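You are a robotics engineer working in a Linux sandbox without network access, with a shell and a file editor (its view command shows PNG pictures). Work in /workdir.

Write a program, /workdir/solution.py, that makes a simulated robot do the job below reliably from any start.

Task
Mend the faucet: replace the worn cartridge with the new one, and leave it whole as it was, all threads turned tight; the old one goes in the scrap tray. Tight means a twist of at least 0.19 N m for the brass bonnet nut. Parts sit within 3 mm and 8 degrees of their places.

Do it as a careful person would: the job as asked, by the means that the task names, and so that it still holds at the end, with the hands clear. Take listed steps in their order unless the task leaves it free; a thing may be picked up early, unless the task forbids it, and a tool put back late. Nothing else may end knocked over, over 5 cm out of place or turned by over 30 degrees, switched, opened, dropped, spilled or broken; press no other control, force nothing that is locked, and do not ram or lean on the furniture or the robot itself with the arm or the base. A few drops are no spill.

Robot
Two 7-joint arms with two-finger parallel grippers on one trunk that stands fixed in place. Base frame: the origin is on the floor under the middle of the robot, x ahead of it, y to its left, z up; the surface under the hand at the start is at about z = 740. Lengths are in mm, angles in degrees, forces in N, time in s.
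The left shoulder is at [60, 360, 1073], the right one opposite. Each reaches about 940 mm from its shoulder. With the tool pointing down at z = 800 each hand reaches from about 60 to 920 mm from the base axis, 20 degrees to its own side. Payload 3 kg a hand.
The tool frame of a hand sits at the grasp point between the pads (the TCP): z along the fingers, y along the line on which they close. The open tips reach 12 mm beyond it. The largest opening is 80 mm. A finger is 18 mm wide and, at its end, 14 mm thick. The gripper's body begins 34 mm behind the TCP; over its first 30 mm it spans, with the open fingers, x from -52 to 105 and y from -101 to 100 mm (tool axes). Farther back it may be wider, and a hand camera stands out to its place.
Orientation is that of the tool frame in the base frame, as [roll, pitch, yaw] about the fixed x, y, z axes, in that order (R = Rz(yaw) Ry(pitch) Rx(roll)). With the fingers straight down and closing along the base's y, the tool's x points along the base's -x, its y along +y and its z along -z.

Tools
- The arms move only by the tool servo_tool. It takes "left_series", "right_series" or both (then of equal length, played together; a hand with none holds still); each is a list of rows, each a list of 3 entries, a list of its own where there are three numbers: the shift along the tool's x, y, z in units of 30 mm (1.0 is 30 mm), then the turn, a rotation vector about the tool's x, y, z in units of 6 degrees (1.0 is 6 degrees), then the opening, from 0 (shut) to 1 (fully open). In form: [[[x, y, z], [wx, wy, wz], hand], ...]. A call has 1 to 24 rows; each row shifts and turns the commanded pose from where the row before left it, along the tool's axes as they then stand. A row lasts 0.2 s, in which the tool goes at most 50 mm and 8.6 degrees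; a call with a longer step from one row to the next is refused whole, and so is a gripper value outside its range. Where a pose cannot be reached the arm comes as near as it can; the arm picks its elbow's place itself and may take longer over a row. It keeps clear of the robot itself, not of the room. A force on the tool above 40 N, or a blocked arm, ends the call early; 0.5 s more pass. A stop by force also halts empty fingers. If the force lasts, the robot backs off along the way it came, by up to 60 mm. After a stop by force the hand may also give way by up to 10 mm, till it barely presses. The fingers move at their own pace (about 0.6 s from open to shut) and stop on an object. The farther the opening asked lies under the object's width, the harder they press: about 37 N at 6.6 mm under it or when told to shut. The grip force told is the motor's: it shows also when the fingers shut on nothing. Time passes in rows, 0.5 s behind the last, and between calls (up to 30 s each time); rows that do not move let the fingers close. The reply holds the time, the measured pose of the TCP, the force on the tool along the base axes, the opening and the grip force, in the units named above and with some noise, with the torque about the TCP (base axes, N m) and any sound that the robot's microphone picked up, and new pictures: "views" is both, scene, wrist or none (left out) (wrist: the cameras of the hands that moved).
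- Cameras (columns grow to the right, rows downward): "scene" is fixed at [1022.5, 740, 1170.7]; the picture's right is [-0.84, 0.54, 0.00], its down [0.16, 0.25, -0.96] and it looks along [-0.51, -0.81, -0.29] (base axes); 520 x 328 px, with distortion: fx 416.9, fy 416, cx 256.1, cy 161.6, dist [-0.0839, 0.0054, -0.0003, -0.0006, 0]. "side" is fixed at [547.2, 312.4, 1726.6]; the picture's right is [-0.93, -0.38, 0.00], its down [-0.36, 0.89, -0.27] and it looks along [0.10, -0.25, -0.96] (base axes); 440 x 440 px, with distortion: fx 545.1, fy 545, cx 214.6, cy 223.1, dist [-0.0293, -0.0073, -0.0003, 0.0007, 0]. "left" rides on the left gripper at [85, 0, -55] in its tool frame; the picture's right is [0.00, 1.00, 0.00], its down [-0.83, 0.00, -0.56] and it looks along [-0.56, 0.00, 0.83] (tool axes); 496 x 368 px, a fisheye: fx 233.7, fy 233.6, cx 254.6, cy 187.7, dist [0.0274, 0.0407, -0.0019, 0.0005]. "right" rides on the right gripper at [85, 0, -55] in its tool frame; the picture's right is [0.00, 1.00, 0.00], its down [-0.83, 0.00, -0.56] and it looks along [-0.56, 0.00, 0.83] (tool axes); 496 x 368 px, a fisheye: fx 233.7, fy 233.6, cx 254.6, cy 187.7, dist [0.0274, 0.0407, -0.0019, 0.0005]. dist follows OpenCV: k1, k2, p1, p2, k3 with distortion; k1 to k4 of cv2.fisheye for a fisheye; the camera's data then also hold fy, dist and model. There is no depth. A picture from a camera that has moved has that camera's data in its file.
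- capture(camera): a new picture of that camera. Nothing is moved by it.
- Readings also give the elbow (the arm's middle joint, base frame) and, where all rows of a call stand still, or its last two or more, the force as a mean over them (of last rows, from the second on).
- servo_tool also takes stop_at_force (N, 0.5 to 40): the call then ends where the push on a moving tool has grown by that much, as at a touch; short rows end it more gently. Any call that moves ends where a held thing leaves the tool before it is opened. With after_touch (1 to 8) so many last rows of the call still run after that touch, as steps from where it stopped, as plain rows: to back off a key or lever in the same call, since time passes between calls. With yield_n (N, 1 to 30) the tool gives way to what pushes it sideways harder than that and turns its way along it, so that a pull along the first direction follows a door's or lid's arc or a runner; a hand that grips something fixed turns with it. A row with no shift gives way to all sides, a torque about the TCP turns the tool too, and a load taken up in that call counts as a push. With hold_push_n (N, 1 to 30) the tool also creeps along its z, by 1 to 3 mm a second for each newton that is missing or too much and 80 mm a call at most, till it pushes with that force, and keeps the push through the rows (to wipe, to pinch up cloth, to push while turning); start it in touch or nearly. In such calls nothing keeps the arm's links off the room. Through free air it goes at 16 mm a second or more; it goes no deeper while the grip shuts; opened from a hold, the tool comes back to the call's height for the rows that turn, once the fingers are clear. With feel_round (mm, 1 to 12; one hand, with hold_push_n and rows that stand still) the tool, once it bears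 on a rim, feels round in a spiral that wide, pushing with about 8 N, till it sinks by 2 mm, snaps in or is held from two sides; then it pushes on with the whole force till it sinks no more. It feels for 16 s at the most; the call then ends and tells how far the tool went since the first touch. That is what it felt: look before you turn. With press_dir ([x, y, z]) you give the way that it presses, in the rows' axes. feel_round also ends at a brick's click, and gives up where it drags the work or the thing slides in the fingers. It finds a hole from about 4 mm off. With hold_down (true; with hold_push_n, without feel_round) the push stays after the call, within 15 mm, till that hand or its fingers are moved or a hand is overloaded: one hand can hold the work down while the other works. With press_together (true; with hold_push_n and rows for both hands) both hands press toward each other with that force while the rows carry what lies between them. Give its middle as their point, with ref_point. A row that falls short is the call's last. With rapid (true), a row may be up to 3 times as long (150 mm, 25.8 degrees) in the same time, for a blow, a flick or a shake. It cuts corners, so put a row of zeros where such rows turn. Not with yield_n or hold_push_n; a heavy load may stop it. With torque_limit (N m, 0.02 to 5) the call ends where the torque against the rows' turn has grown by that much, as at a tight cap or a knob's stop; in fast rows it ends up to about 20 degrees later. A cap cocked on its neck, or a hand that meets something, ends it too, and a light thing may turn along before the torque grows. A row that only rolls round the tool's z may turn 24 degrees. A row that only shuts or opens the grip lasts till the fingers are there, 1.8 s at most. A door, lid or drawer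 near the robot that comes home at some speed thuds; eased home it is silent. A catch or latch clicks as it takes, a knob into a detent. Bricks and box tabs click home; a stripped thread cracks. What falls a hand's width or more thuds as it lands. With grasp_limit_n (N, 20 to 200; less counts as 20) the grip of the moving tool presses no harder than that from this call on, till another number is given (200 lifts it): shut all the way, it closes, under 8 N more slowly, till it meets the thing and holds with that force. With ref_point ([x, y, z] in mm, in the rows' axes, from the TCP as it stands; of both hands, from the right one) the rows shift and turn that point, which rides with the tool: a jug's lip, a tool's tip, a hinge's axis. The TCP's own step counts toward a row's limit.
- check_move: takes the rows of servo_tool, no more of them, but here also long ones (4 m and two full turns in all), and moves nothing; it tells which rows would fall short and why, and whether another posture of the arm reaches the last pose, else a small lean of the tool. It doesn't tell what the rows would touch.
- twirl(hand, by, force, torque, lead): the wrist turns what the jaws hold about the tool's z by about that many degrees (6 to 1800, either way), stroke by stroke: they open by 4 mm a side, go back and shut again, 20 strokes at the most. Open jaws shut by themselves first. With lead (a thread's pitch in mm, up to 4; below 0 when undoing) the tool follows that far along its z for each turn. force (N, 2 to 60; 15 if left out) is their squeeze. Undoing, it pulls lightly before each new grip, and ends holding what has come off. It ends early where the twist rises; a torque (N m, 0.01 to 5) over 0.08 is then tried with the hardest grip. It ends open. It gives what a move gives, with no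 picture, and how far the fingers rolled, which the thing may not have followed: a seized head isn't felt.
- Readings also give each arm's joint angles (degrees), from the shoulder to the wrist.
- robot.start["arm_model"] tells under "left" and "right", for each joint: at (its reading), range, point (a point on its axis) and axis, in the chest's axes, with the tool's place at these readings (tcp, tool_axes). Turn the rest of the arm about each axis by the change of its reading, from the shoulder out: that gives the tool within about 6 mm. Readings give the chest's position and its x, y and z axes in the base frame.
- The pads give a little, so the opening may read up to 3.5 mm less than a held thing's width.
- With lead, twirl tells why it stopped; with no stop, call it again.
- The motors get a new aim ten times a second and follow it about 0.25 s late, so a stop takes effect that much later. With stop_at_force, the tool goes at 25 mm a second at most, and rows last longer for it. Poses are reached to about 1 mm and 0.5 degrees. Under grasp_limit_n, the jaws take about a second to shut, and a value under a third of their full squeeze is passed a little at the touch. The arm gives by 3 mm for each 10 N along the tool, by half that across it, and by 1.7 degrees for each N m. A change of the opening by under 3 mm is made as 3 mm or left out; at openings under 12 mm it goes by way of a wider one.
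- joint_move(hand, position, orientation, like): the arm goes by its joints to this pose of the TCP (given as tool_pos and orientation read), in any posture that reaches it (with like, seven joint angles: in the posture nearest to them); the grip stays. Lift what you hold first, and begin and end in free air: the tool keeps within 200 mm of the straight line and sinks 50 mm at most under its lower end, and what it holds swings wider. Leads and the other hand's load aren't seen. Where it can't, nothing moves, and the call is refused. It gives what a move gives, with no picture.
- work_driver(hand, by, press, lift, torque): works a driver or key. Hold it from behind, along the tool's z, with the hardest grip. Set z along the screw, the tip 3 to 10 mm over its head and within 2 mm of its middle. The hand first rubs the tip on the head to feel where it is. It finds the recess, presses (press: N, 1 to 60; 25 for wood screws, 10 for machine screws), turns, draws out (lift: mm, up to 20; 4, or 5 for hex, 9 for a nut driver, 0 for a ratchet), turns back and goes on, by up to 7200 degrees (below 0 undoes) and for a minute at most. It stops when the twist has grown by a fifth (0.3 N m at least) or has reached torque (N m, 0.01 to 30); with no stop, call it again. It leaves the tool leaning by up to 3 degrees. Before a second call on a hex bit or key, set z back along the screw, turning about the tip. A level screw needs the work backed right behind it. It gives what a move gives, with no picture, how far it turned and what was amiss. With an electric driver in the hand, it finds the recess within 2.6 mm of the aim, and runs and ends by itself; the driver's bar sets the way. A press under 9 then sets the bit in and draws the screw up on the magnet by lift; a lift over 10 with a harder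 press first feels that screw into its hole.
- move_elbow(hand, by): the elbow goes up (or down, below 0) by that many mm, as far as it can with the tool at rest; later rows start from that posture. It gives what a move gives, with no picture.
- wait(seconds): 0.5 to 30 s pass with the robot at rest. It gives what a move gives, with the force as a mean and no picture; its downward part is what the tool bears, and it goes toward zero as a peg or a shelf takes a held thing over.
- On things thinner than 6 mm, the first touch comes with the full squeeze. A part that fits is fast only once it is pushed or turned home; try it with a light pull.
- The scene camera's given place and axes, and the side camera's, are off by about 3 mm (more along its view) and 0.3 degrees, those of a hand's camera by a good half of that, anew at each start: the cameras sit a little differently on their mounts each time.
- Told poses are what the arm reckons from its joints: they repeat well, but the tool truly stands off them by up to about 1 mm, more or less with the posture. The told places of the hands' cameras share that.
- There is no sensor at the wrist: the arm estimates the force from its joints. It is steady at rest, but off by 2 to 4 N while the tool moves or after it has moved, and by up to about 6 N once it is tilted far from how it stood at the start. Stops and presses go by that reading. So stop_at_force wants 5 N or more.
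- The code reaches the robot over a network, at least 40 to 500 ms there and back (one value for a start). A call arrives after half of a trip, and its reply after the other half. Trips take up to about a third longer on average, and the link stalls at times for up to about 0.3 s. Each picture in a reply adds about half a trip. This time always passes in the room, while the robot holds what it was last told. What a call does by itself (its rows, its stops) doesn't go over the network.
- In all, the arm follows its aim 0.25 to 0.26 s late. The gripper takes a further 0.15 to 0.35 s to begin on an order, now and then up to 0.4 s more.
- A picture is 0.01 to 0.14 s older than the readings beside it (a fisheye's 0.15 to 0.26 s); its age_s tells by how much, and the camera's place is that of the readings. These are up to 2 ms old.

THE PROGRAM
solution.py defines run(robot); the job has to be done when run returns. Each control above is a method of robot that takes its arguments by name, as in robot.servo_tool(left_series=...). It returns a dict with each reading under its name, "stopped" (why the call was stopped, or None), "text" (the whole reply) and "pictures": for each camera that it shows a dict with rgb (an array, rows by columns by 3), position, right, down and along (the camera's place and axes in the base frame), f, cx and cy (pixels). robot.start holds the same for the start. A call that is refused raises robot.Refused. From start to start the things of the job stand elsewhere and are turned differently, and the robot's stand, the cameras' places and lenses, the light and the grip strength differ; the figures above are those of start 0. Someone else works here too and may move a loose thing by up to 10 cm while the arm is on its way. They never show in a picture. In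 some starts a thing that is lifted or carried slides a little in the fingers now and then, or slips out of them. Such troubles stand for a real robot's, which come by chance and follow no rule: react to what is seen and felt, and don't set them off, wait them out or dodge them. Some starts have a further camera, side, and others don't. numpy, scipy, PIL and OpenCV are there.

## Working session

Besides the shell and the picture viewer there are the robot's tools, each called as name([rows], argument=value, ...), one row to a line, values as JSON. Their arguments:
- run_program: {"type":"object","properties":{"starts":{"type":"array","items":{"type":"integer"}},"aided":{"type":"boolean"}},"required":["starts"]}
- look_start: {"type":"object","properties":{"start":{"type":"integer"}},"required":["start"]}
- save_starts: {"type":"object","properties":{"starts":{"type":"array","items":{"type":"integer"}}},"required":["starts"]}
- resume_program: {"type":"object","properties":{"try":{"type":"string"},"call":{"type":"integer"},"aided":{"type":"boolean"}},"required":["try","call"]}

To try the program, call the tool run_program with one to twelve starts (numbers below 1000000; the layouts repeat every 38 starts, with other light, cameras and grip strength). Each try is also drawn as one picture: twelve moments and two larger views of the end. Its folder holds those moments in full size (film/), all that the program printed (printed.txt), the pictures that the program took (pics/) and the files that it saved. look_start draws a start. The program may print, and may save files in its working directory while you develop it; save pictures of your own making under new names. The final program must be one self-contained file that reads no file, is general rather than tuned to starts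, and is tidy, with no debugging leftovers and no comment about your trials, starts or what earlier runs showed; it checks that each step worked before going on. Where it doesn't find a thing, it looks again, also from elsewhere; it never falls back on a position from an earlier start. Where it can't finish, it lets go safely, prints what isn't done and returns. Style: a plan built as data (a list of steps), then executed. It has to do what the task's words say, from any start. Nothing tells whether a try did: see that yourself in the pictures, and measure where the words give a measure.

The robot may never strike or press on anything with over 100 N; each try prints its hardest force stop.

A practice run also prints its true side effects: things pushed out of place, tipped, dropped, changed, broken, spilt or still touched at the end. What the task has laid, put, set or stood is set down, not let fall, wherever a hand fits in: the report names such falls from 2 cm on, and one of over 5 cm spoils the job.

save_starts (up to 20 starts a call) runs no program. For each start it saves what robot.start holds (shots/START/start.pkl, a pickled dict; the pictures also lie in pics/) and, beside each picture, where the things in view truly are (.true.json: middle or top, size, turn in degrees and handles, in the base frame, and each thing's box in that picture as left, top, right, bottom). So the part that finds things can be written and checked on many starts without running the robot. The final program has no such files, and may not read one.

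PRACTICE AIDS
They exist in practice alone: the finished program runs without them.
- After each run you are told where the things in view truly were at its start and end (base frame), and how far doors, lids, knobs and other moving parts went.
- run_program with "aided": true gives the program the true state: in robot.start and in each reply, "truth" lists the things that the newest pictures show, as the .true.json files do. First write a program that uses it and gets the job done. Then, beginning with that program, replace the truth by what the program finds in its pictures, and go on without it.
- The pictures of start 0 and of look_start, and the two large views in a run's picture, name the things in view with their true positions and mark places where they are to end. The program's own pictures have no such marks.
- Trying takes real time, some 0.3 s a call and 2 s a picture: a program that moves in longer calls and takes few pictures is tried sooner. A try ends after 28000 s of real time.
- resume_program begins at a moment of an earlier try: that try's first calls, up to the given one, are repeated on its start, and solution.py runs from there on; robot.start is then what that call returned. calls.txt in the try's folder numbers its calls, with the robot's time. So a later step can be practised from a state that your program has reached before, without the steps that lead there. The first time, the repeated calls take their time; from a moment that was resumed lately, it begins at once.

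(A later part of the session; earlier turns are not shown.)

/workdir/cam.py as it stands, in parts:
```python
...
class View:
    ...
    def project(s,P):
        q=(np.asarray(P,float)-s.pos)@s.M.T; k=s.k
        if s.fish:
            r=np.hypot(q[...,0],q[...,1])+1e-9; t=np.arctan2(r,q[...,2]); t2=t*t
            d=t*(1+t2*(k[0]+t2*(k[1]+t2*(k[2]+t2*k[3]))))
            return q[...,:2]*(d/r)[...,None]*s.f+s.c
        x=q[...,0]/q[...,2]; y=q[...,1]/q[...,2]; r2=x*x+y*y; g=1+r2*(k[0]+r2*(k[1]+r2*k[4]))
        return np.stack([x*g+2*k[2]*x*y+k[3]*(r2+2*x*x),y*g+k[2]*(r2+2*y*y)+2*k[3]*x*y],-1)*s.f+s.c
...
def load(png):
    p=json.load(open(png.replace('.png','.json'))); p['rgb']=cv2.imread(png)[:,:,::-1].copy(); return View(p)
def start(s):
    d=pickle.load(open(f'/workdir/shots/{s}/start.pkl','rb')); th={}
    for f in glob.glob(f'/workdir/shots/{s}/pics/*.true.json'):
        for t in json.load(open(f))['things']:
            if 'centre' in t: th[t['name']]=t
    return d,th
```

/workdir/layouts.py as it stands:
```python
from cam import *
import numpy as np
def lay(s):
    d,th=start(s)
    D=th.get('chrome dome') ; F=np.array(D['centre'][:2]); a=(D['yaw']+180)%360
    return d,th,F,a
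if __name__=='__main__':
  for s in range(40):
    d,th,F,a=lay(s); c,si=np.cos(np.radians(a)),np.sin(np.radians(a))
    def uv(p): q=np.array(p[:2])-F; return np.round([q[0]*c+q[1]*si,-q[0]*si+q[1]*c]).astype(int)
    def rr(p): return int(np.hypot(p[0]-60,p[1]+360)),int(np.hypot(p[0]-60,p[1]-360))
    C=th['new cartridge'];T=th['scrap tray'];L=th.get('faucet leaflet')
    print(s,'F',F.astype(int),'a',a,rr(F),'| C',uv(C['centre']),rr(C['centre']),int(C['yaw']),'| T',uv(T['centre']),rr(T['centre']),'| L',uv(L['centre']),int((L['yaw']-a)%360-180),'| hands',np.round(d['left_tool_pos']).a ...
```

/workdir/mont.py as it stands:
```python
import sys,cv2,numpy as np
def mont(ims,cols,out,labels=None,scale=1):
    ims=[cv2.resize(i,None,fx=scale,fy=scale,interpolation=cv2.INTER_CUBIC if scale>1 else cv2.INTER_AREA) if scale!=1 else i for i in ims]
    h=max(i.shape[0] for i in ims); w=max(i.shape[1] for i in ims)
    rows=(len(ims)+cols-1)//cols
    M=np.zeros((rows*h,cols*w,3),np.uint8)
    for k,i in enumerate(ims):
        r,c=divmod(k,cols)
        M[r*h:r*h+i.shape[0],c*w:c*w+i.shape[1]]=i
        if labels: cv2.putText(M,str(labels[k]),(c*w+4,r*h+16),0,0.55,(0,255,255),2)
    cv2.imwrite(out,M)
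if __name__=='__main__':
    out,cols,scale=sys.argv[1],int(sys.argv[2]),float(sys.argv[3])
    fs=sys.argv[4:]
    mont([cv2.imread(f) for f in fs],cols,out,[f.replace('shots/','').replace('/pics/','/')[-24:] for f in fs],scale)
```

View /workdir/view/a.png

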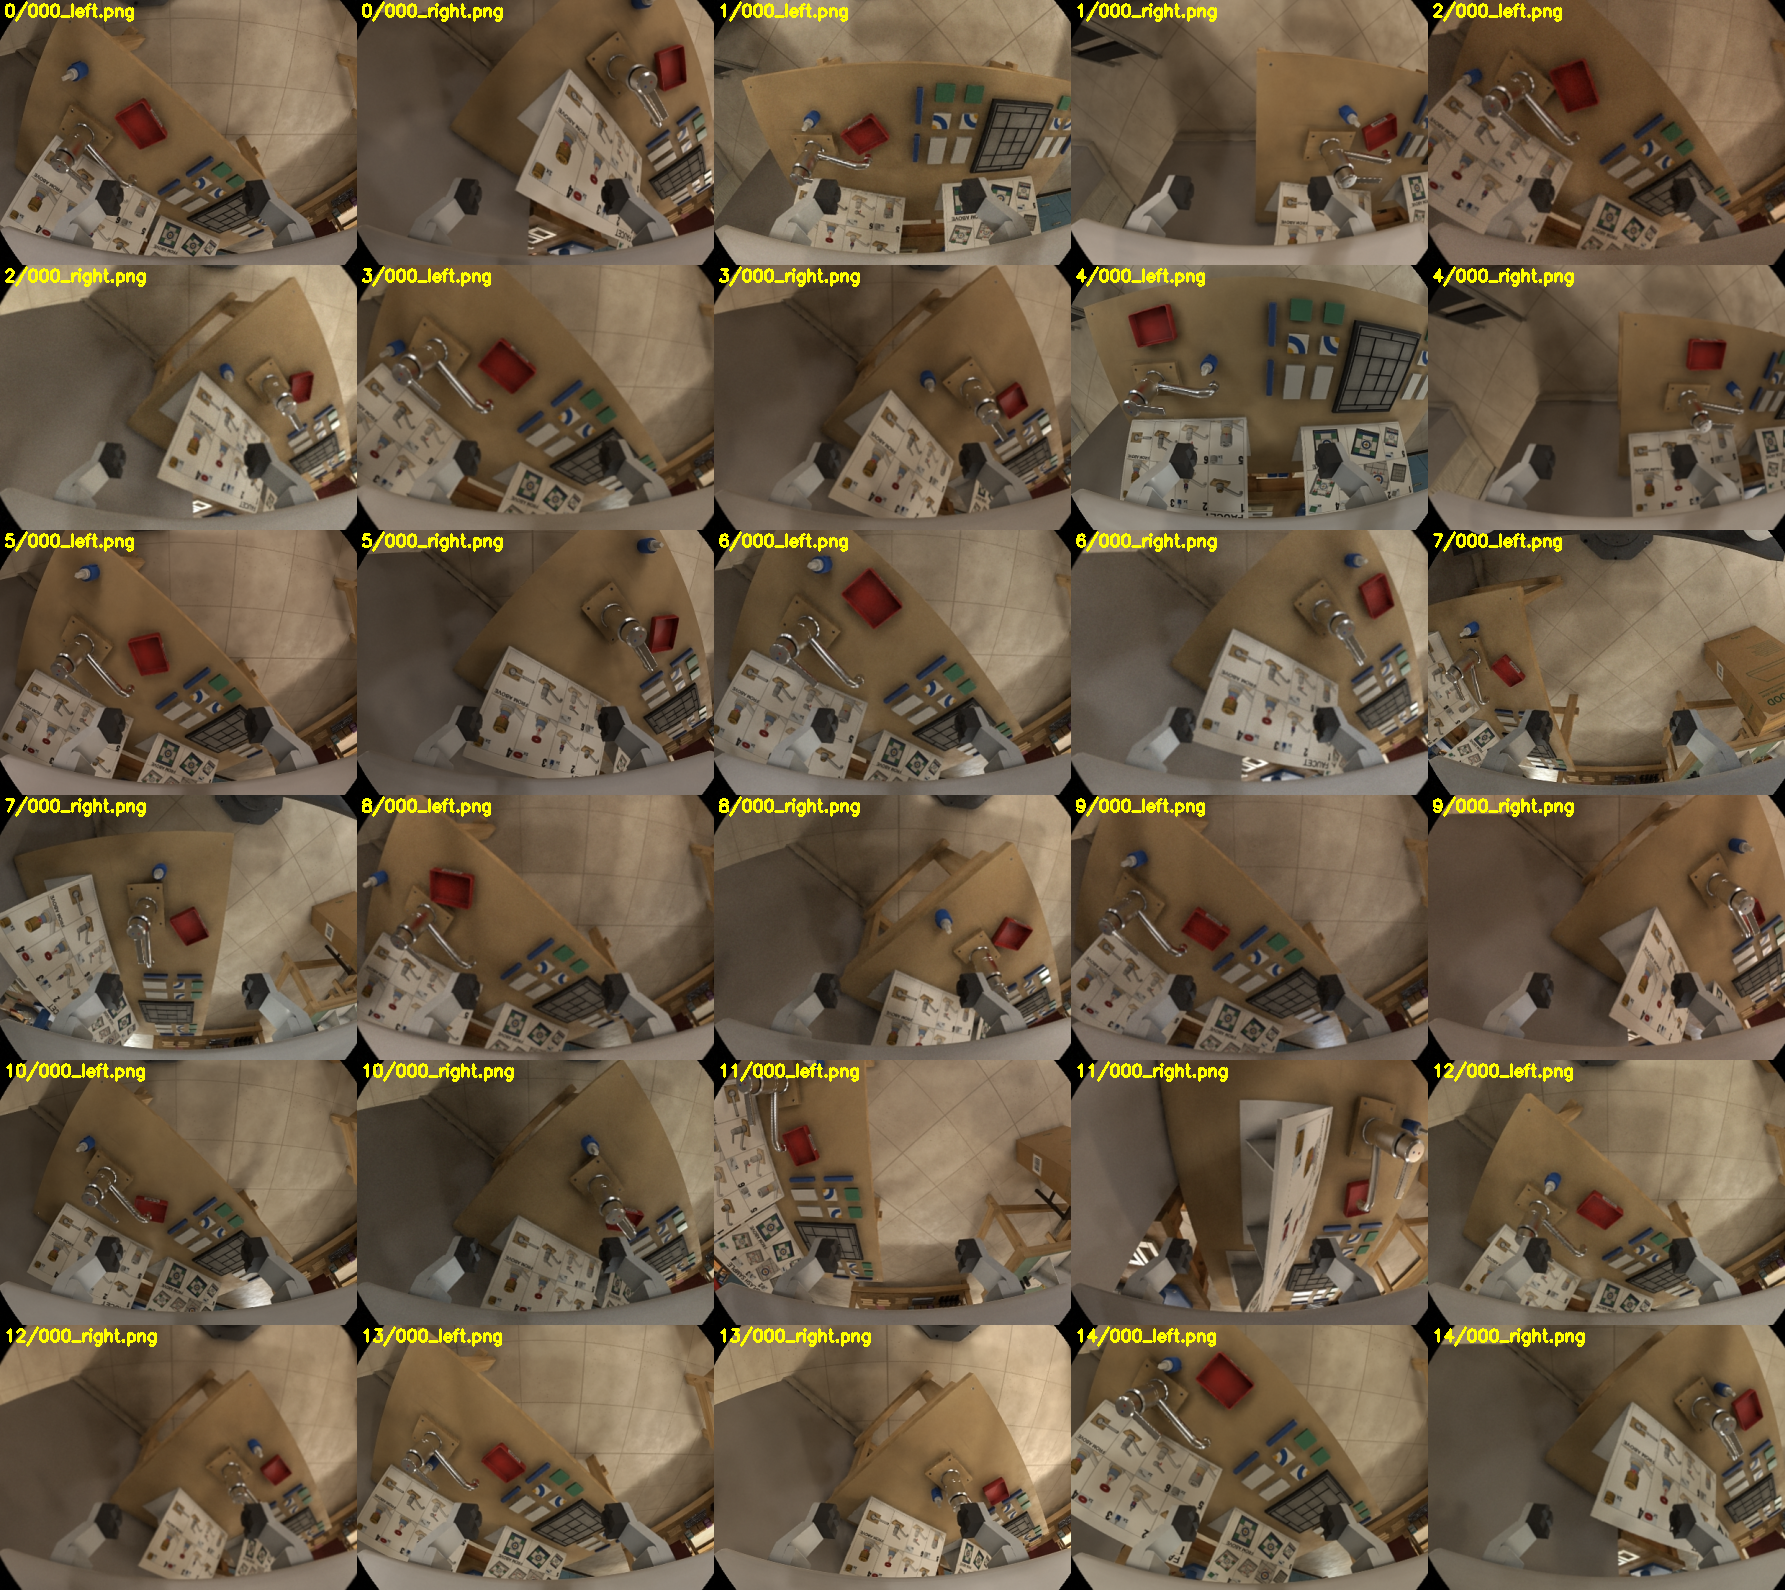

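```bash
cd /workdir; sed -i "s/'| L',uv(L\['centre'\]),int((L\['yaw'\]-a)%360-180),/'| L',(uv(L['centre']),int((L['yaw']-a)%360-180),L['size']) if L else None,/" layouts.py; python3 layouts.py | sed 's/array//g'; python3 - <<'E'
import sys; sys.path.insert(0,'/workdir')
from cam import *
names=set()
for s in range(40):
    d,th=start(s); names|=set(th)
print(names)
E
```

```text
0 F [619 -60] a 45.0 (634, 699) | C [-93 141] (516, 551) 97 | T [103 129] (712, 598) | L (([ 137, -188]), 1, [420.0, 193.0, 265.0]) | hands [ 483  204 1040] [ 636 -248 1094]
1 F [ 780 -105] a 90.0 (763, 857) | C [ 23 105] (674, 757) 163 | T [165  46] (794, 737) | L None | hands [ 563  150 1076] [ 592 -318 1045]
2 F [654  46] a 45.0 (719, 671) | C [-128  -78] (616, 723) -120 | T [103  81] (811, 636) | L None | hands [ 642  259 1064] [ 514 -215 1122]
3 F [619  11] a 45.0 (670, 659) | C [-104  -73] (590, 716) -143 | T [156  83] (814, 636) | L (([  50, -292]), -9, [420.0, 193.0, 265.0]) | hands [ 607  255 1047] [ 490 -188 1079]
4 F [ 780 -105] a 90.0 (763, 857) | C [161  42] (795, 743) 92 | T [ 27 145] (640, 722) | L None | hands [ 677  165 1073] [ 594 -339 1108]
5 F [619 -60] a 45.0 (634, 699) | C [-84 173] (523, 519) 56 | T [158  99] (770, 646) | L (([ 103, -311]), 11, [420.0, 193.0, 265.0]) | hands [ 518  212 1078] [ 588 -242 1092]
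6 F [619 -60] a 45.0 (634, 699) | C [-57 146] (552, 548) 50 | T [ 75 158] (682, 561) | L (([ 100, -250]), 15, [420.0, 193.0, 265.0]) | hands [ 572  156 1060] [ 593 -244 1120]
7 F [ 495 -530] a 0.0 (467, 990) | C [-103   44] (355, 908) -120 | T [ 73 126] (509, 917) | L None | hands [ 334  -34 1127] [ 369 -424 1134]
8 F [ 689 -131] a 45.0 (669, 797) | C [-175  -10] (521, 805) -135 | T [ 22 114] (650, 688) | L None | hands [ 585  180 1058] [ 461 -369 1039]
9 F [619 -60] a 45.0 (634, 699) | C [-49 105] (564, 588) -27 | T [198  59] (814, 698) | L None | hands [ 553  254 1064] [ 588 -337 1090]
{'faucet leaflet', 'cover plate', 'faucet lever', 'blue liner tile', 'scrap tray', 'chrome dome', 'green tile', 'new cartridge', 'patterned tile', 'long white tile'}Traceback (most recent call last):
  File "/workdir/layouts.py", line 12, in <module>
    C=th['new cartridge'];T=th['scrap tray'];L=th.get('faucet leaflet')
                            ~~^^^^^^^^^^^^^^
KeyError: 'scrap tray'
```

```bash
cd /workdir; cat > layouts.py <<'E'
from cam import *
import numpy as np
def things(s):
    th={}
    for f in glob.glob(f'/workdir/shots/{s}/pics/*.true.json'):
        for t in json.load(open(f))['things']:
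            if 'centre' in t: th[t['name']]=t
            elif 'top' in t: th.setdefault(t['name'],dict(t,centre=t['top']))
    return th
def lay(s):
    d,_=start(s); th=things(s)
    D=th.get('chrome dome') ; F=np.array(D['centre'][:2]); a=(D['yaw']+180)%360
    return d,th,F,a
if __name__=='__main__':
  for s in range(40):
    d,th,F,a=lay(s); c,si=np.cos(np.radians(a)),np.sin(np.radians(a))
    def uv(p): q=np.array(p[:2])-F; return int(q[0]*c+q[1]*si),int(-q[0]*si+q[1]*c)
    def rr(p): return int(np.hypot(p[0]-60,p[1]+360)),int(np.hypot(p[0]-60,p[1]-360))
    C=th['new cartridge'];T=th['scrap tray'];L=th.get('faucet leaflet')
    print(s,'F',F.astype(int),int(a),rr(F),'| C',uv(C['centre']),rr(C['centre']),int(C['yaw']),'| T',uv(T['centre']),rr(T['centre']),'| L',(uv(L['centre']),int((L['yaw']-a)%360-180)) if L else None,'|',int(d['left_tool_pos'][2]),int(d['right_tool_pos'][2]))
E
python3 layouts.py
```

```text
0 F [619 -60] 45 (634, 699) | C (-92, 140) (516, 551) 97 | T (103, 128) (712, 598) | L ((137, -188), 1) | 1040 1094
1 F [ 780 -105] 90 (763, 857) | C (22, 105) (674, 757) 163 | T (165, 46) (794, 737) | L None | 1075 1045
2 F [654  46] 45 (719, 671) | C (-127, -78) (616, 723) -120 | T (102, 81) (811, 636) | L None | 1063 1122
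3 F [619  11] 45 (670, 659) | C (-103, -72) (590, 716) -143 | T (155, 83) (814, 636) | L ((50, -292), -9) | 1047 1078
4 F [ 780 -105] 90 (763, 857) | C (161, 42) (795, 743) 92 | T (26, 145) (640, 722) | L None | 1073 1108
5 F [619 -60] 45 (634, 699) | C (-84, 173) (523, 519) 56 | T (158, 98) (770, 646) | L ((103, -311), 11) | 1077 1092
6 F [619 -60] 45 (634, 699) | C (-56, 145) (552, 548) 50 | T (74, 158) (682, 561) | L ((99, -249), 15) | 1059 1120
7 F [ 495 -530] 0 (467, 990) | C (-103, 44) (355, 908) -120 | T (73, 126) (509, 917) | L None | 1127 1133
8 F [ 689 -131] 45 (669, 797) | C (-175, -9) (521, 805) -135 | T (21, 113) (650, 688) | L None | 1057 1038
9 F [619 -60] 45 (634, 699) | C (-48, 105) (564, 588) -27 | T (197, 59) (814, 698) | L None | 1063 1090
10 F [654 -95] 45 (650, 748) | C (-107, 48) (532, 693) 86 | T (183, -8) (827, 801) | L None | 1140 1073
11 F [495 -80] 0 (517, 618) | C (-29, 115) (566, 520) 142 | T (192, 28) (698, 750) | L ((170, -205), -1) | 1143 1040
12 F [ 689 -131] 45 (669, 797) | C (-21, 108) (610, 687) 156 | T (135, 120) (760, 711) | L None | 1066 1133
13 F [ 689 -131] 45 (669, 797) | C (32, -77) (733, 879) 99 | T (211, 88) (840, 768) | L None | 1099 1098
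14 F [619 -60] 45 (634, 699) | C (-3, 78) (612, 621) -37 | T (116, 129) (726, 602) | L ((83, -199), 9) | 1092 1122
15 F [ 689 -131] 45 (669, 797) | C (0, -121) (729, 918) -51 | T (210, 60) (847, 793) | L None | 1122 1055
16 F [583 -25] 45 (621, 649) | C (-118, 13) (503, 628) 22 | T (-108, 124) (497, 517) | L ((155, -302), -14) | 1042 1064
17 F [780  -5] 90 (802, 807) | C (-105, 90) (677, 786) -105 | T (95, 116) (753, 661) | L None | 1065 1106
18 F [689  11] 45 (730, 719) | C (-159, 151) (548, 541) 62 | T (177, 160) (884, 650) | L None | 1058 1144
19 F [619  11] 45 (670, 659) | C (183, -24) (855, 744) 154 | T (143, 99) (801, 615) | L ((62, -256), 6) | 1071 1068
20 F [ 780 -105] 90 (763, 857) | C (116, 30) (783, 773) 42 | T (121, 142) (690, 672) | L None | 1088 1144
21 F [ 689 -131] 45 (669, 797) | C (-152, 79) (497, 714) -38 | T (85, 119) (711, 696) | L None | 1045 1074
22 F [583 -25] 45 (621, 649) | C (-106, 74) (503, 567) 11 | T (183, 115) (790, 596) | L None | 1102 1045
23 F [619  11] 45 (670, 659) | C (-79, 115) (578, 530) -24 | T (129, 154) (787, 560) | L ((103, -222), 6) | 1120 1049
24 F [619  11] 45 (670, 659) | C (-62, -74) (629, 721) 8 | T (74, 126) (731, 561) | L None | 1120 1088
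25 F [583 -25] 45 (621, 649) | C (37, 133) (644, 526) 173 | T (154, 49) (765, 643) | L ((77, -262), -5) | 1086 1092
26 F [619  11] 45 (670, 659) | C (-89, -82) (607, 727) 94 | T (162, 72) (822, 649) | L None | 1099 1116
27 F [689 -60] 45 (696, 756) | C (-142, -92) (608, 834) 28 | T (51, 115) (718, 657) | L None | 1088 1128
28 F [689 -60] 45 (696, 756) | C (-127, 64) (555, 677) 48 | T (205, 68) (878, 760) | L None | 1108 1066
29 F [654 -95] 45 (650, 748) | C (15, 161) (627, 591) 151 | T (144, 86) (766, 698) | L ((97, -254), -15) | 1135 1108
30 F [619 -60] 45 (634, 699) | C (-92, 9) (543, 683) 130 | T (125, 73) (741, 658) | L ((54, -208), 3) | 1113 1059
31 F [654 -95] 45 (650, 748) | C (137, 96) (757, 686) 124 | T (210, 6) (848, 797) | L None | 1039 1044
32 F [654 -95] 45 (650, 748) | C (-134, -11) (532, 753) -175 | T (110, 132) (724, 643) | L None | 1050 1127
33 F [619 -60] 45 (634, 699) | C (156, 94) (768, 650) -134 | T (24, 157) (632, 548) | L None | 1146 1046
34 F [ 689 -131] 45 (669, 797) | C (-83, 140) (542, 652) 21 | T (144, 145) (763, 690) | L None | 1084 1056
35 F [ 689 -131] 45 (669, 797) | C (-55, 86) (585, 706) 14 | T (138, 120) (762, 712) | L None | 1114 1073
36 F [654 -95] 45 (650, 748) | C (-97, -36) (576, 778) 151 | T (17, 132) (633, 620) | L ((104, -253), -16) | 1043 1046
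37 F [619 -60] 45 (634, 699) | C (-38, 77) (578, 617) -64 | T (104, 110) (715, 616) | L None | 1117 1057
38 F [619 -60] 45 (634, 699) | C (-92, 140) (516, 551) 97 | T (103, 128) (712, 598) | L None | 1118 1107
39 F [ 780 -105] 90 (763, 857) | C (22, 105) (674, 757) 163 | T (165, 46) (794, 737) | L None | 1140 1067
```

```bash
cd /workdir; python3 mont.py view/a.png 4 0.95 runs/015_start0/pics/{008,016,021,027,035,040,076,084,089,092,095,102}_right.png
```

```text
(no output)
```

View /workdir/view/a.png

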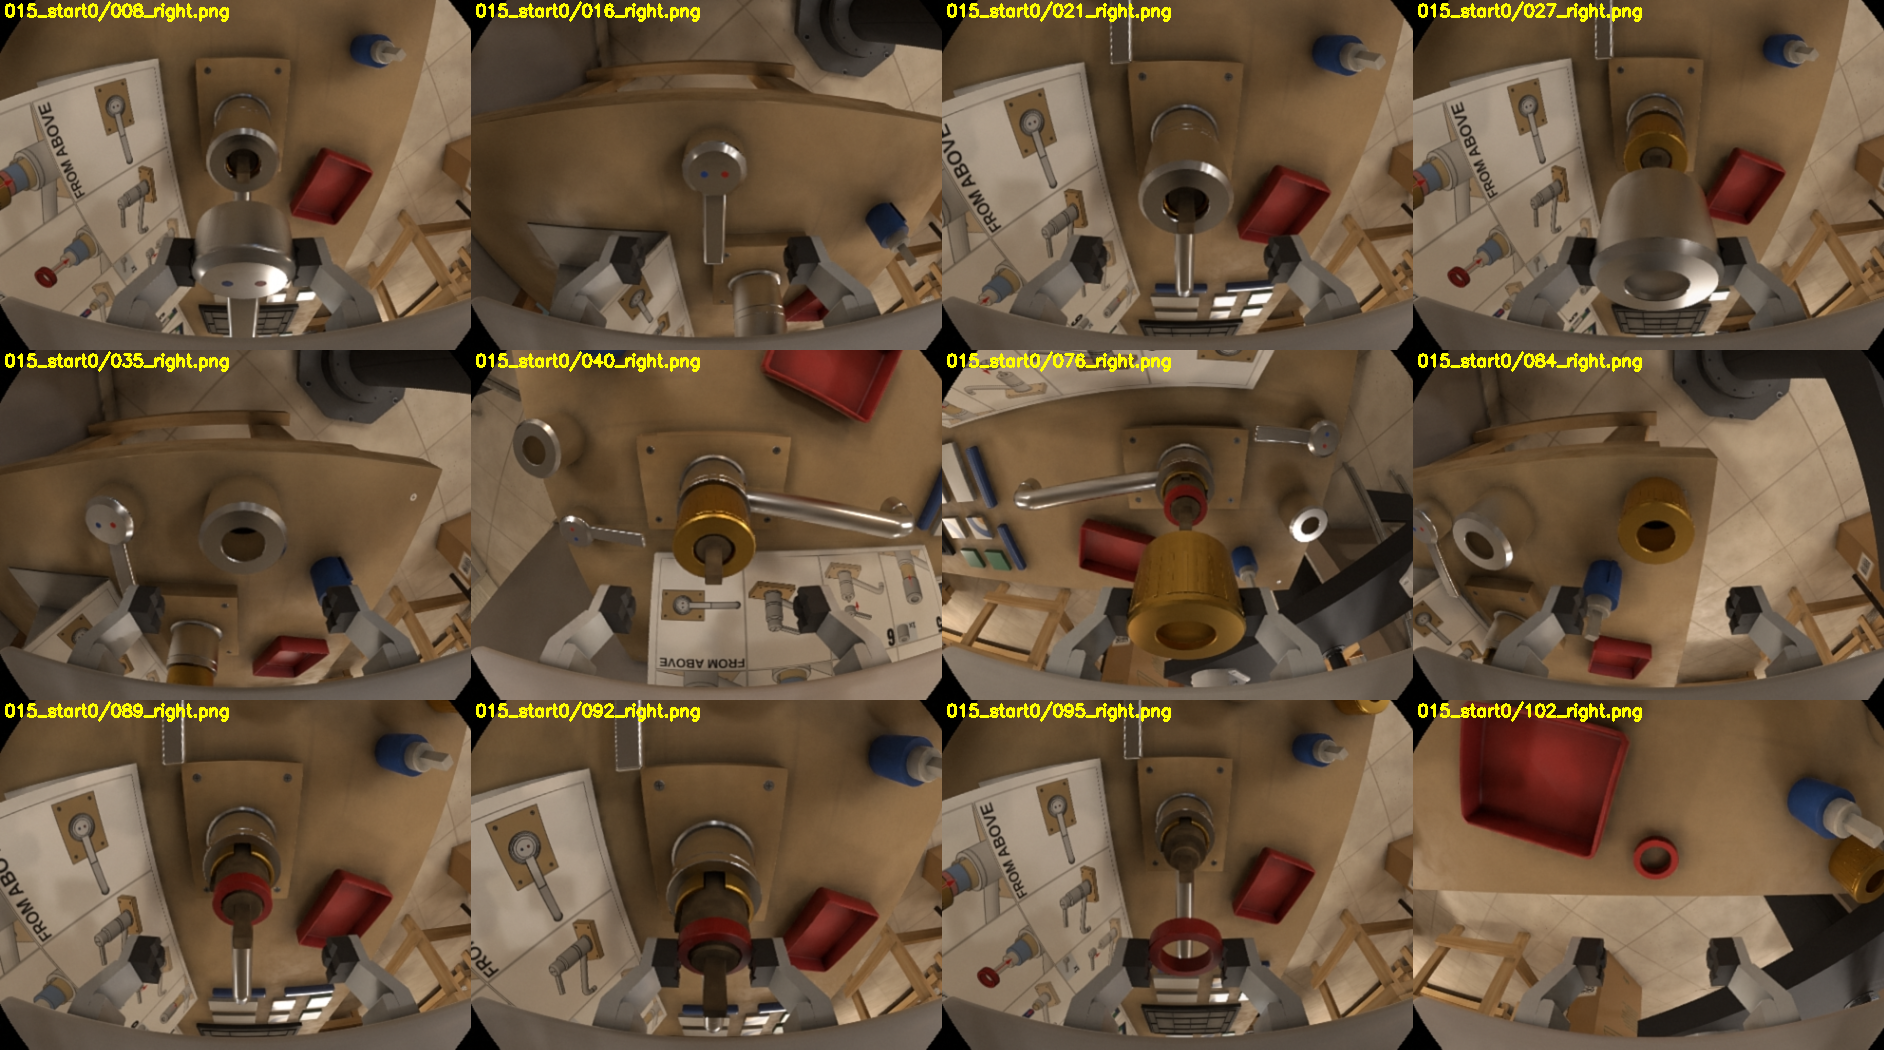

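```bash
cd /workdir; cat > t1.py <<'E'
from layouts import *; from mont import mont
ims=[];lab=[]
for s in range(0,24):
    d,th,F,a=lay(s)
    for c in ('left','right','scene'):
        v=View(d['pictures'][c]); ims.append(v.top(F+30*np.array([np.cos(np.radians(a)),np.sin(np.radians(a))]),a,70,891,0.7)[:,:,::-1]); lab.append(f'{s}{c[0]}')
mont(ims,9,'view/a.png',lab)
E
python3 t1.py
```

```text
(no output)
```

View /workdir/view/a.png

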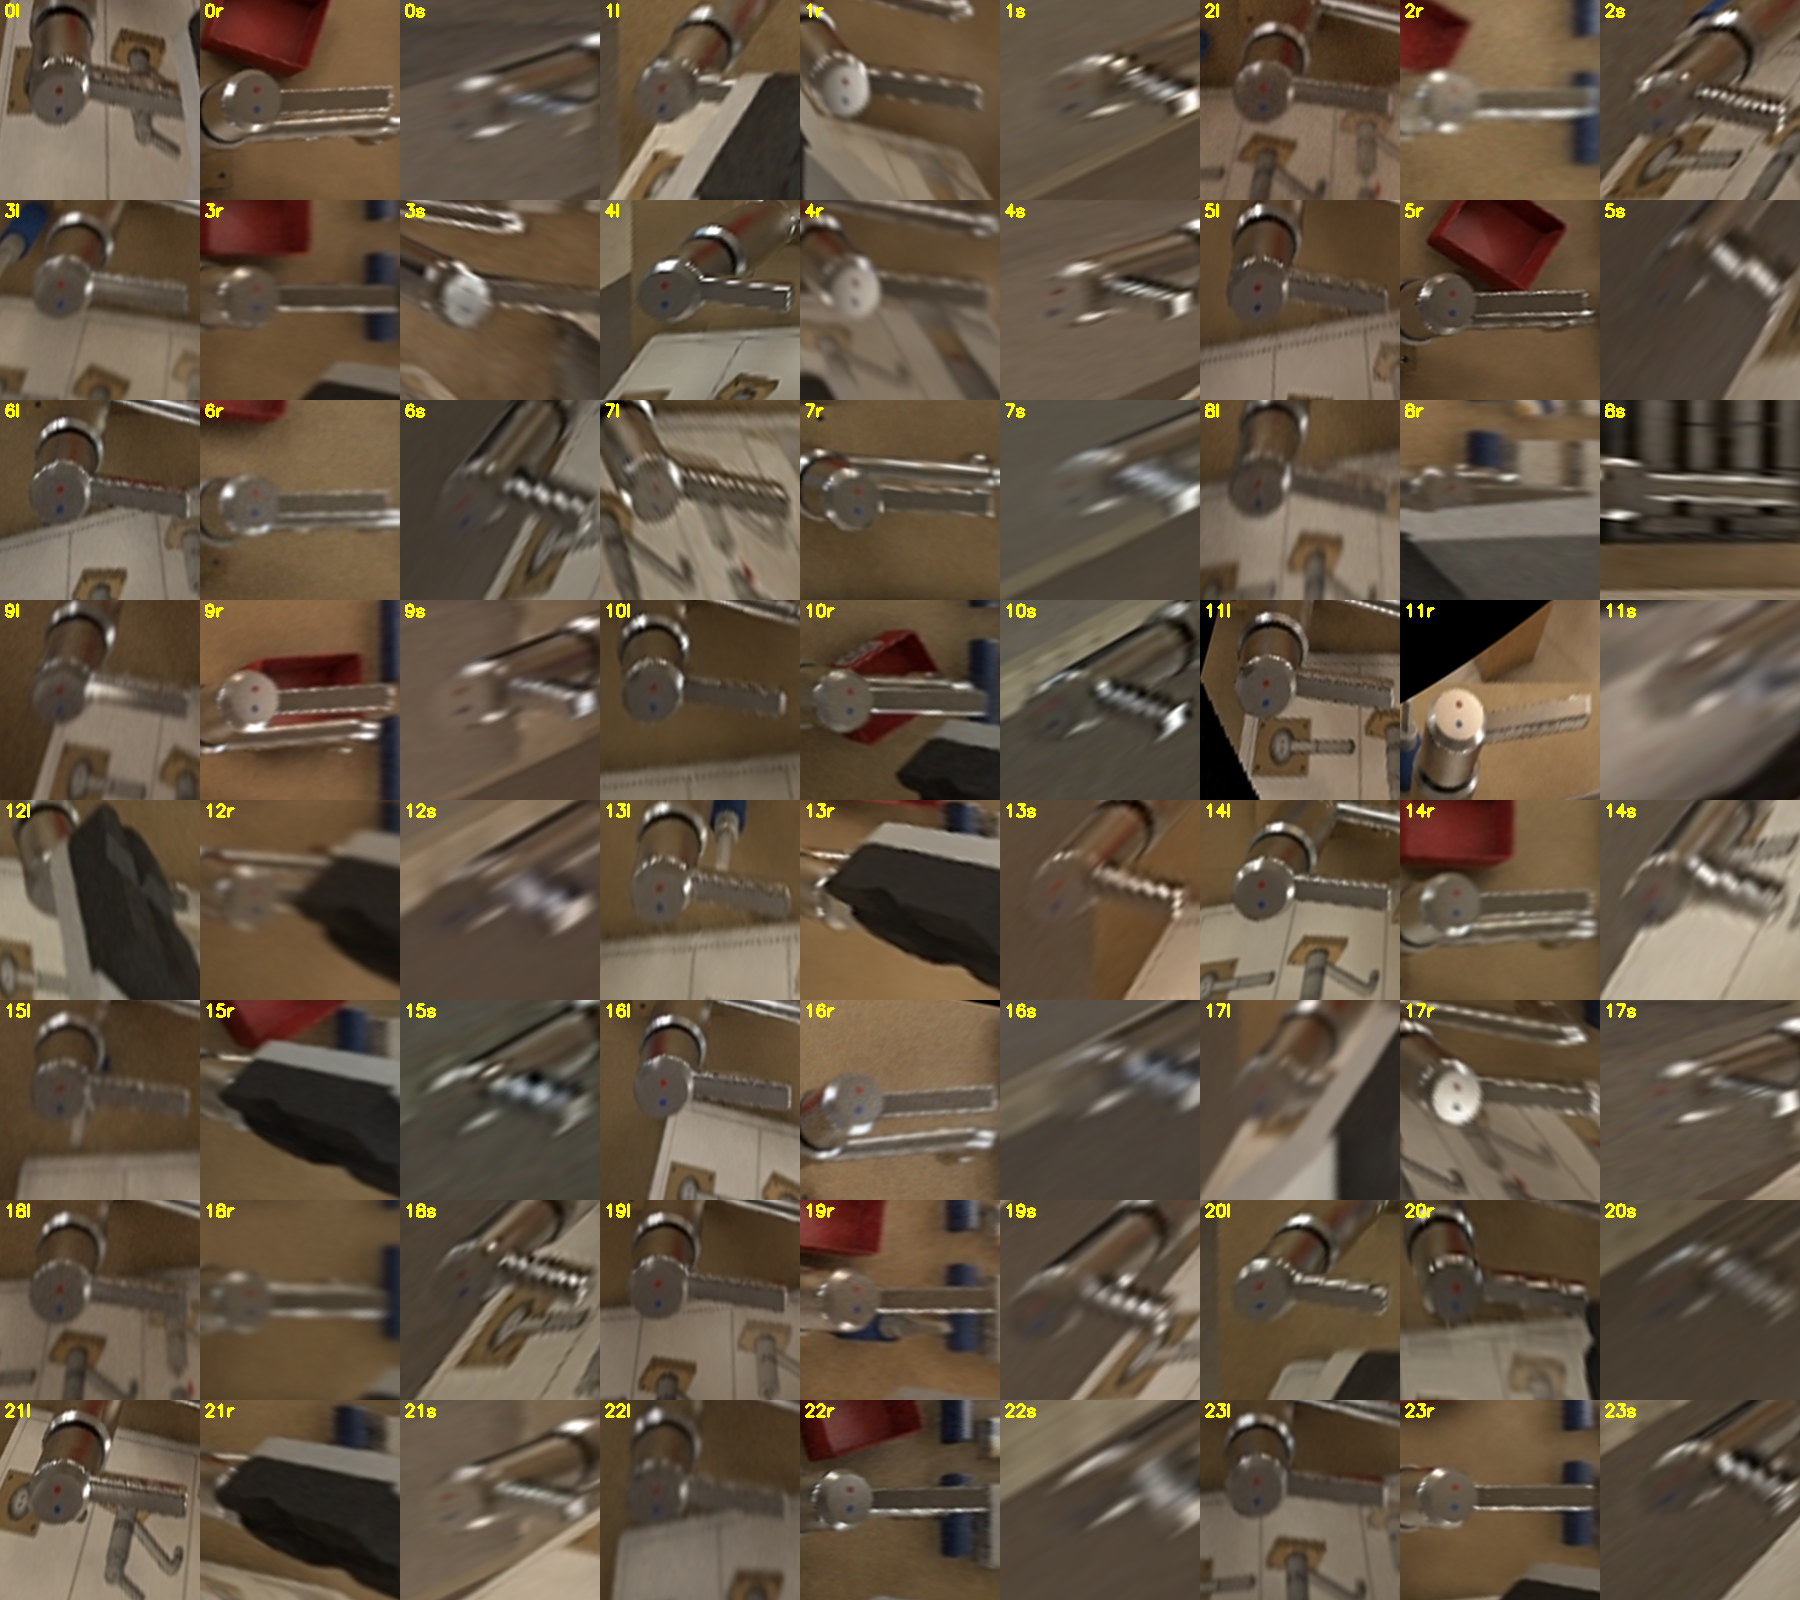

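```bash
cd /workdir; cat > t2.py <<'E'
from layouts import *
np.set_printoptions(precision=2,suppress=True,linewidth=200)
def col(v,P):
    uv=v.project(P); h,w=v.rgb.shape[:2]
    if not(3<uv[0]<w-4 and 3<uv[1]<h-4): return None
    x,y=np.round(uv).astype(int); c=v.rgb[y-1:y+2,x-1:x+2].reshape(-1,3).mean(0)+4
    return [np.log(c[0]/c[1]),np.log(c[1]/c[2]),c[1]]
S={}
for s in range(40):
    d,th,F,a=lay(s); e=np.array([np.cos(np.radians(a)),np.sin(np.radians(a))]); n=np.array([-e[1],e[0]])
    for c in ('left','right','scene','side'):
        v=View(d['pictures'][c])
        for k,P in dict(tray=[*th['scrap tray']['centre'][:2],748],cart=[*th['new cartridge']['centre'][:2],758],bench=[*(F-170*e+200*n),740],bench2=[*(F+260*e+200*n),740],floor=[*(F+50*e+330*n),740],paper=[*(F+100*e-300*n),860]).items():
            q=col(v,np.array(P,float))
            if q: S.setdefault((k,c),[]).append(q)
for k in sorted(S):
    A=np.array(S[k]); print(k,len(A),*[np.percentile(A[:,i],[5,25,50,75,95]) for i in range(3)])
E
python3 t2.py; python3 - <<'E'
import pickle
d=pickle.load(open('/workdir/shots/0/start.pkl','rb'))
print(d.keys()); print(d['arm_model']['right'])
E
```

```text
('bench', 'left') 25 [0.2  0.23 0.24 0.25 0.28] [0.35 0.39 0.4  0.42 0.44] [ 75.82  86.11  93.67 104.   111.69]
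('bench', 'right') 27 [0.2  0.21 0.23 0.25 0.27] [0.35 0.36 0.38 0.41 0.42] [ 85.79  93.89 104.33 112.39 134.16]
('bench', 'scene') 39 [0.17 0.22 0.24 0.25 0.29] [0.34 0.37 0.39 0.4  0.45] [ 86.82  95.61 102.67 111.06 124.32]
('bench', 'side') 38 [0.16 0.2  0.23 0.25 0.28] [0.25 0.36 0.38 0.41 0.44] [ 70.92  93.61 103.33 110.78 130.29]
('bench2', 'left') 40 [0.2  0.22 0.24 0.25 0.27] [0.37 0.39 0.41 0.42 0.45] [ 77.92  85.94  92.28  98.83 107.39]
('bench2', 'right') 38 [0.18 0.19 0.21 0.24 0.25] [0.28 0.32 0.34 0.38 0.4 ] [ 82.91  97.92 108.94 116.58 134.22]
('bench2', 'scene') 30 [0.19 0.23 0.24 0.26 0.28] [0.33 0.39 0.41 0.43 0.44] [ 87.91  94.61 101.89 111.08 120.39]
('bench2', 'side') 40 [0.04 0.08 0.19 0.23 0.26] [0.09 0.11 0.34 0.4  0.43] [ 37.86  69.89  97.72 110.56 133.82]
('cart', 'left') 39 [-0.4  -0.36 -0.3  -0.03  0.09] [-0.49 -0.45 -0.4  -0.09  0.12] [ 39.2   48.11  53.78  74.61 110.07]
('cart', 'right') 39 [-0.42 -0.18  0.01  0.06  0.1 ] [-0.48 -0.29 -0.05  0.04  0.1 ] [ 39.42  51.11  64.44  83.22 107.77]
('cart', 'scene') 40 [-0.46 -0.35 -0.31 -0.26  0.11] [-0.5  -0.45 -0.43 -0.39  0.11] [41.12 51.47 56.72 66.89 75.66]
('cart', 'side') 40 [-0.1   0.01  0.05  0.09  0.12] [-0.23 -0.01  0.09  0.13  0.15] [ 67.06 101.83 114.11 135.92 146.84]
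('floor', 'left') 30 [0.11 0.14 0.16 0.17 0.19] [0.19 0.21 0.23 0.25 0.27] [ 89.42 100.69 108.22 121.11 133.37]
('floor', 'right') 30 [0.09 0.11 0.13 0.14 0.16] [0.15 0.19 0.21 0.23 0.25] [ 55.96 132.28 143.5  153.47 188.51]
('floor', 'scene') 40 [0.08 0.14 0.16 0.18 0.2 ] [0.16 0.21 0.24 0.26 0.33] [ 57.86  77.19  92.44 104.33 127.41]
('floor', 'side') 36 [0.05 0.08 0.12 0.14 0.19] [0.06 0.11 0.18 0.23 0.26] [ 38.14 101.06 113.11 127.47 163.67]
('paper', 'left') 38 [0.03 0.06 0.1  0.13 0.18] [0.05 0.12 0.16 0.19 0.26] [ 70.13  97.33 117.72 137.89 148.38]
('paper', 'right') 40 [0.05 0.08 0.1  0.13 0.28] [0.09 0.12 0.16 0.18 0.32] [ 46.3  105.17 125.67 144.08 168.15]
('paper', 'scene') 40 [0.05 0.08 0.1  0.12 0.15] [0.11 0.14 0.15 0.17 0.21] [113.1  127.08 142.44 153.83 170.47]
('paper', 'side') 39 [0.01 0.07 0.09 0.12 0.18] [0.04 0.12 0.14 0.19 0.3 ] [ 73.04 115.44 138.78 153.22 176.66]
('tray', 'left') 40 [1.17 1.23 1.26 1.28 1.34] [0.19 0.24 0.27 0.29 0.34] [23.31 26.67 28.94 32.58 35.61]
('tray', 'right') 39 [0.15 0.83 0.94 1.   1.23] [0.1  0.15 0.17 0.2  0.3 ] [27.03 40.78 44.78 50.39 82.07]
('tray', 'scene') 40 [1.08 1.19 1.25 1.27 1.31] [0.14 0.22 0.24 0.27 0.34] [28.39 30.75 33.33 35.58 42.01]
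('tray', 'side') 40 [0.08 1.14 1.17 1.21 1.26] [0.15 0.2  0.24 0.27 0.3 ] [27.54 31.67 34.17 39.31 46.87]
dict_keys(['stopped', 'text', 'time_s', 'left_tool_pos', 'left_orientation', 'left_wrist_force', 'left_torque', 'left_finger_gap', 'left_grip_force', 'left_joint angles', 'left_elbow', 'right_tool_pos', 'right_orientation', 'right_wrist_force', 'right_torque', 'right_finger_gap', 'right_grip_force', 'right_joint angles', 'right_elbow', 'chest position', 'chest axes', 'pictures', 'arm_model'])
{'at': [6.08, 5.8, 5.06, 107.79, -0.51, 66.46, 11.34], 'range': [[-164.0, 164.0], [-99.0, 99.0], [-164.0, 164.0], [6.0, 174.0], [-164.0, 164.0], [-33.0, 179.0], [-209.0, 119.0]], 'point': [[60.0, -360.0, 0.0], [60.0, -360.0, 0.0], [91.8, -356.6, 314.4], [172.3, -340.7, 306.1], [549.9, -265.9, 228.1], [549.9, -265.9, 228.1], [636.1, -248.5, 121.1]], 'axis': [[0.0, 0.0, 1.0], [-0.1059, 0.9944, 0.0], [0.1006, 0.0107, 0.9949], [-0.1927, 0.9812, 0.0089], [0.8987, 0.1801, -0.3998], [-0.1962, 0.9806, 0.0007], [-0.0007, 0.0006, -1.0]], 'slides': [False, False, False, False, False, False, False], 'tcp': [636.1, -248.5, 21.1], 'tool_axes': [[-1.0, 0.0005, 0.0007], [0.0005, 1.0, 0.0006], [-0.0007, 0.0006, -1.0]]}
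```

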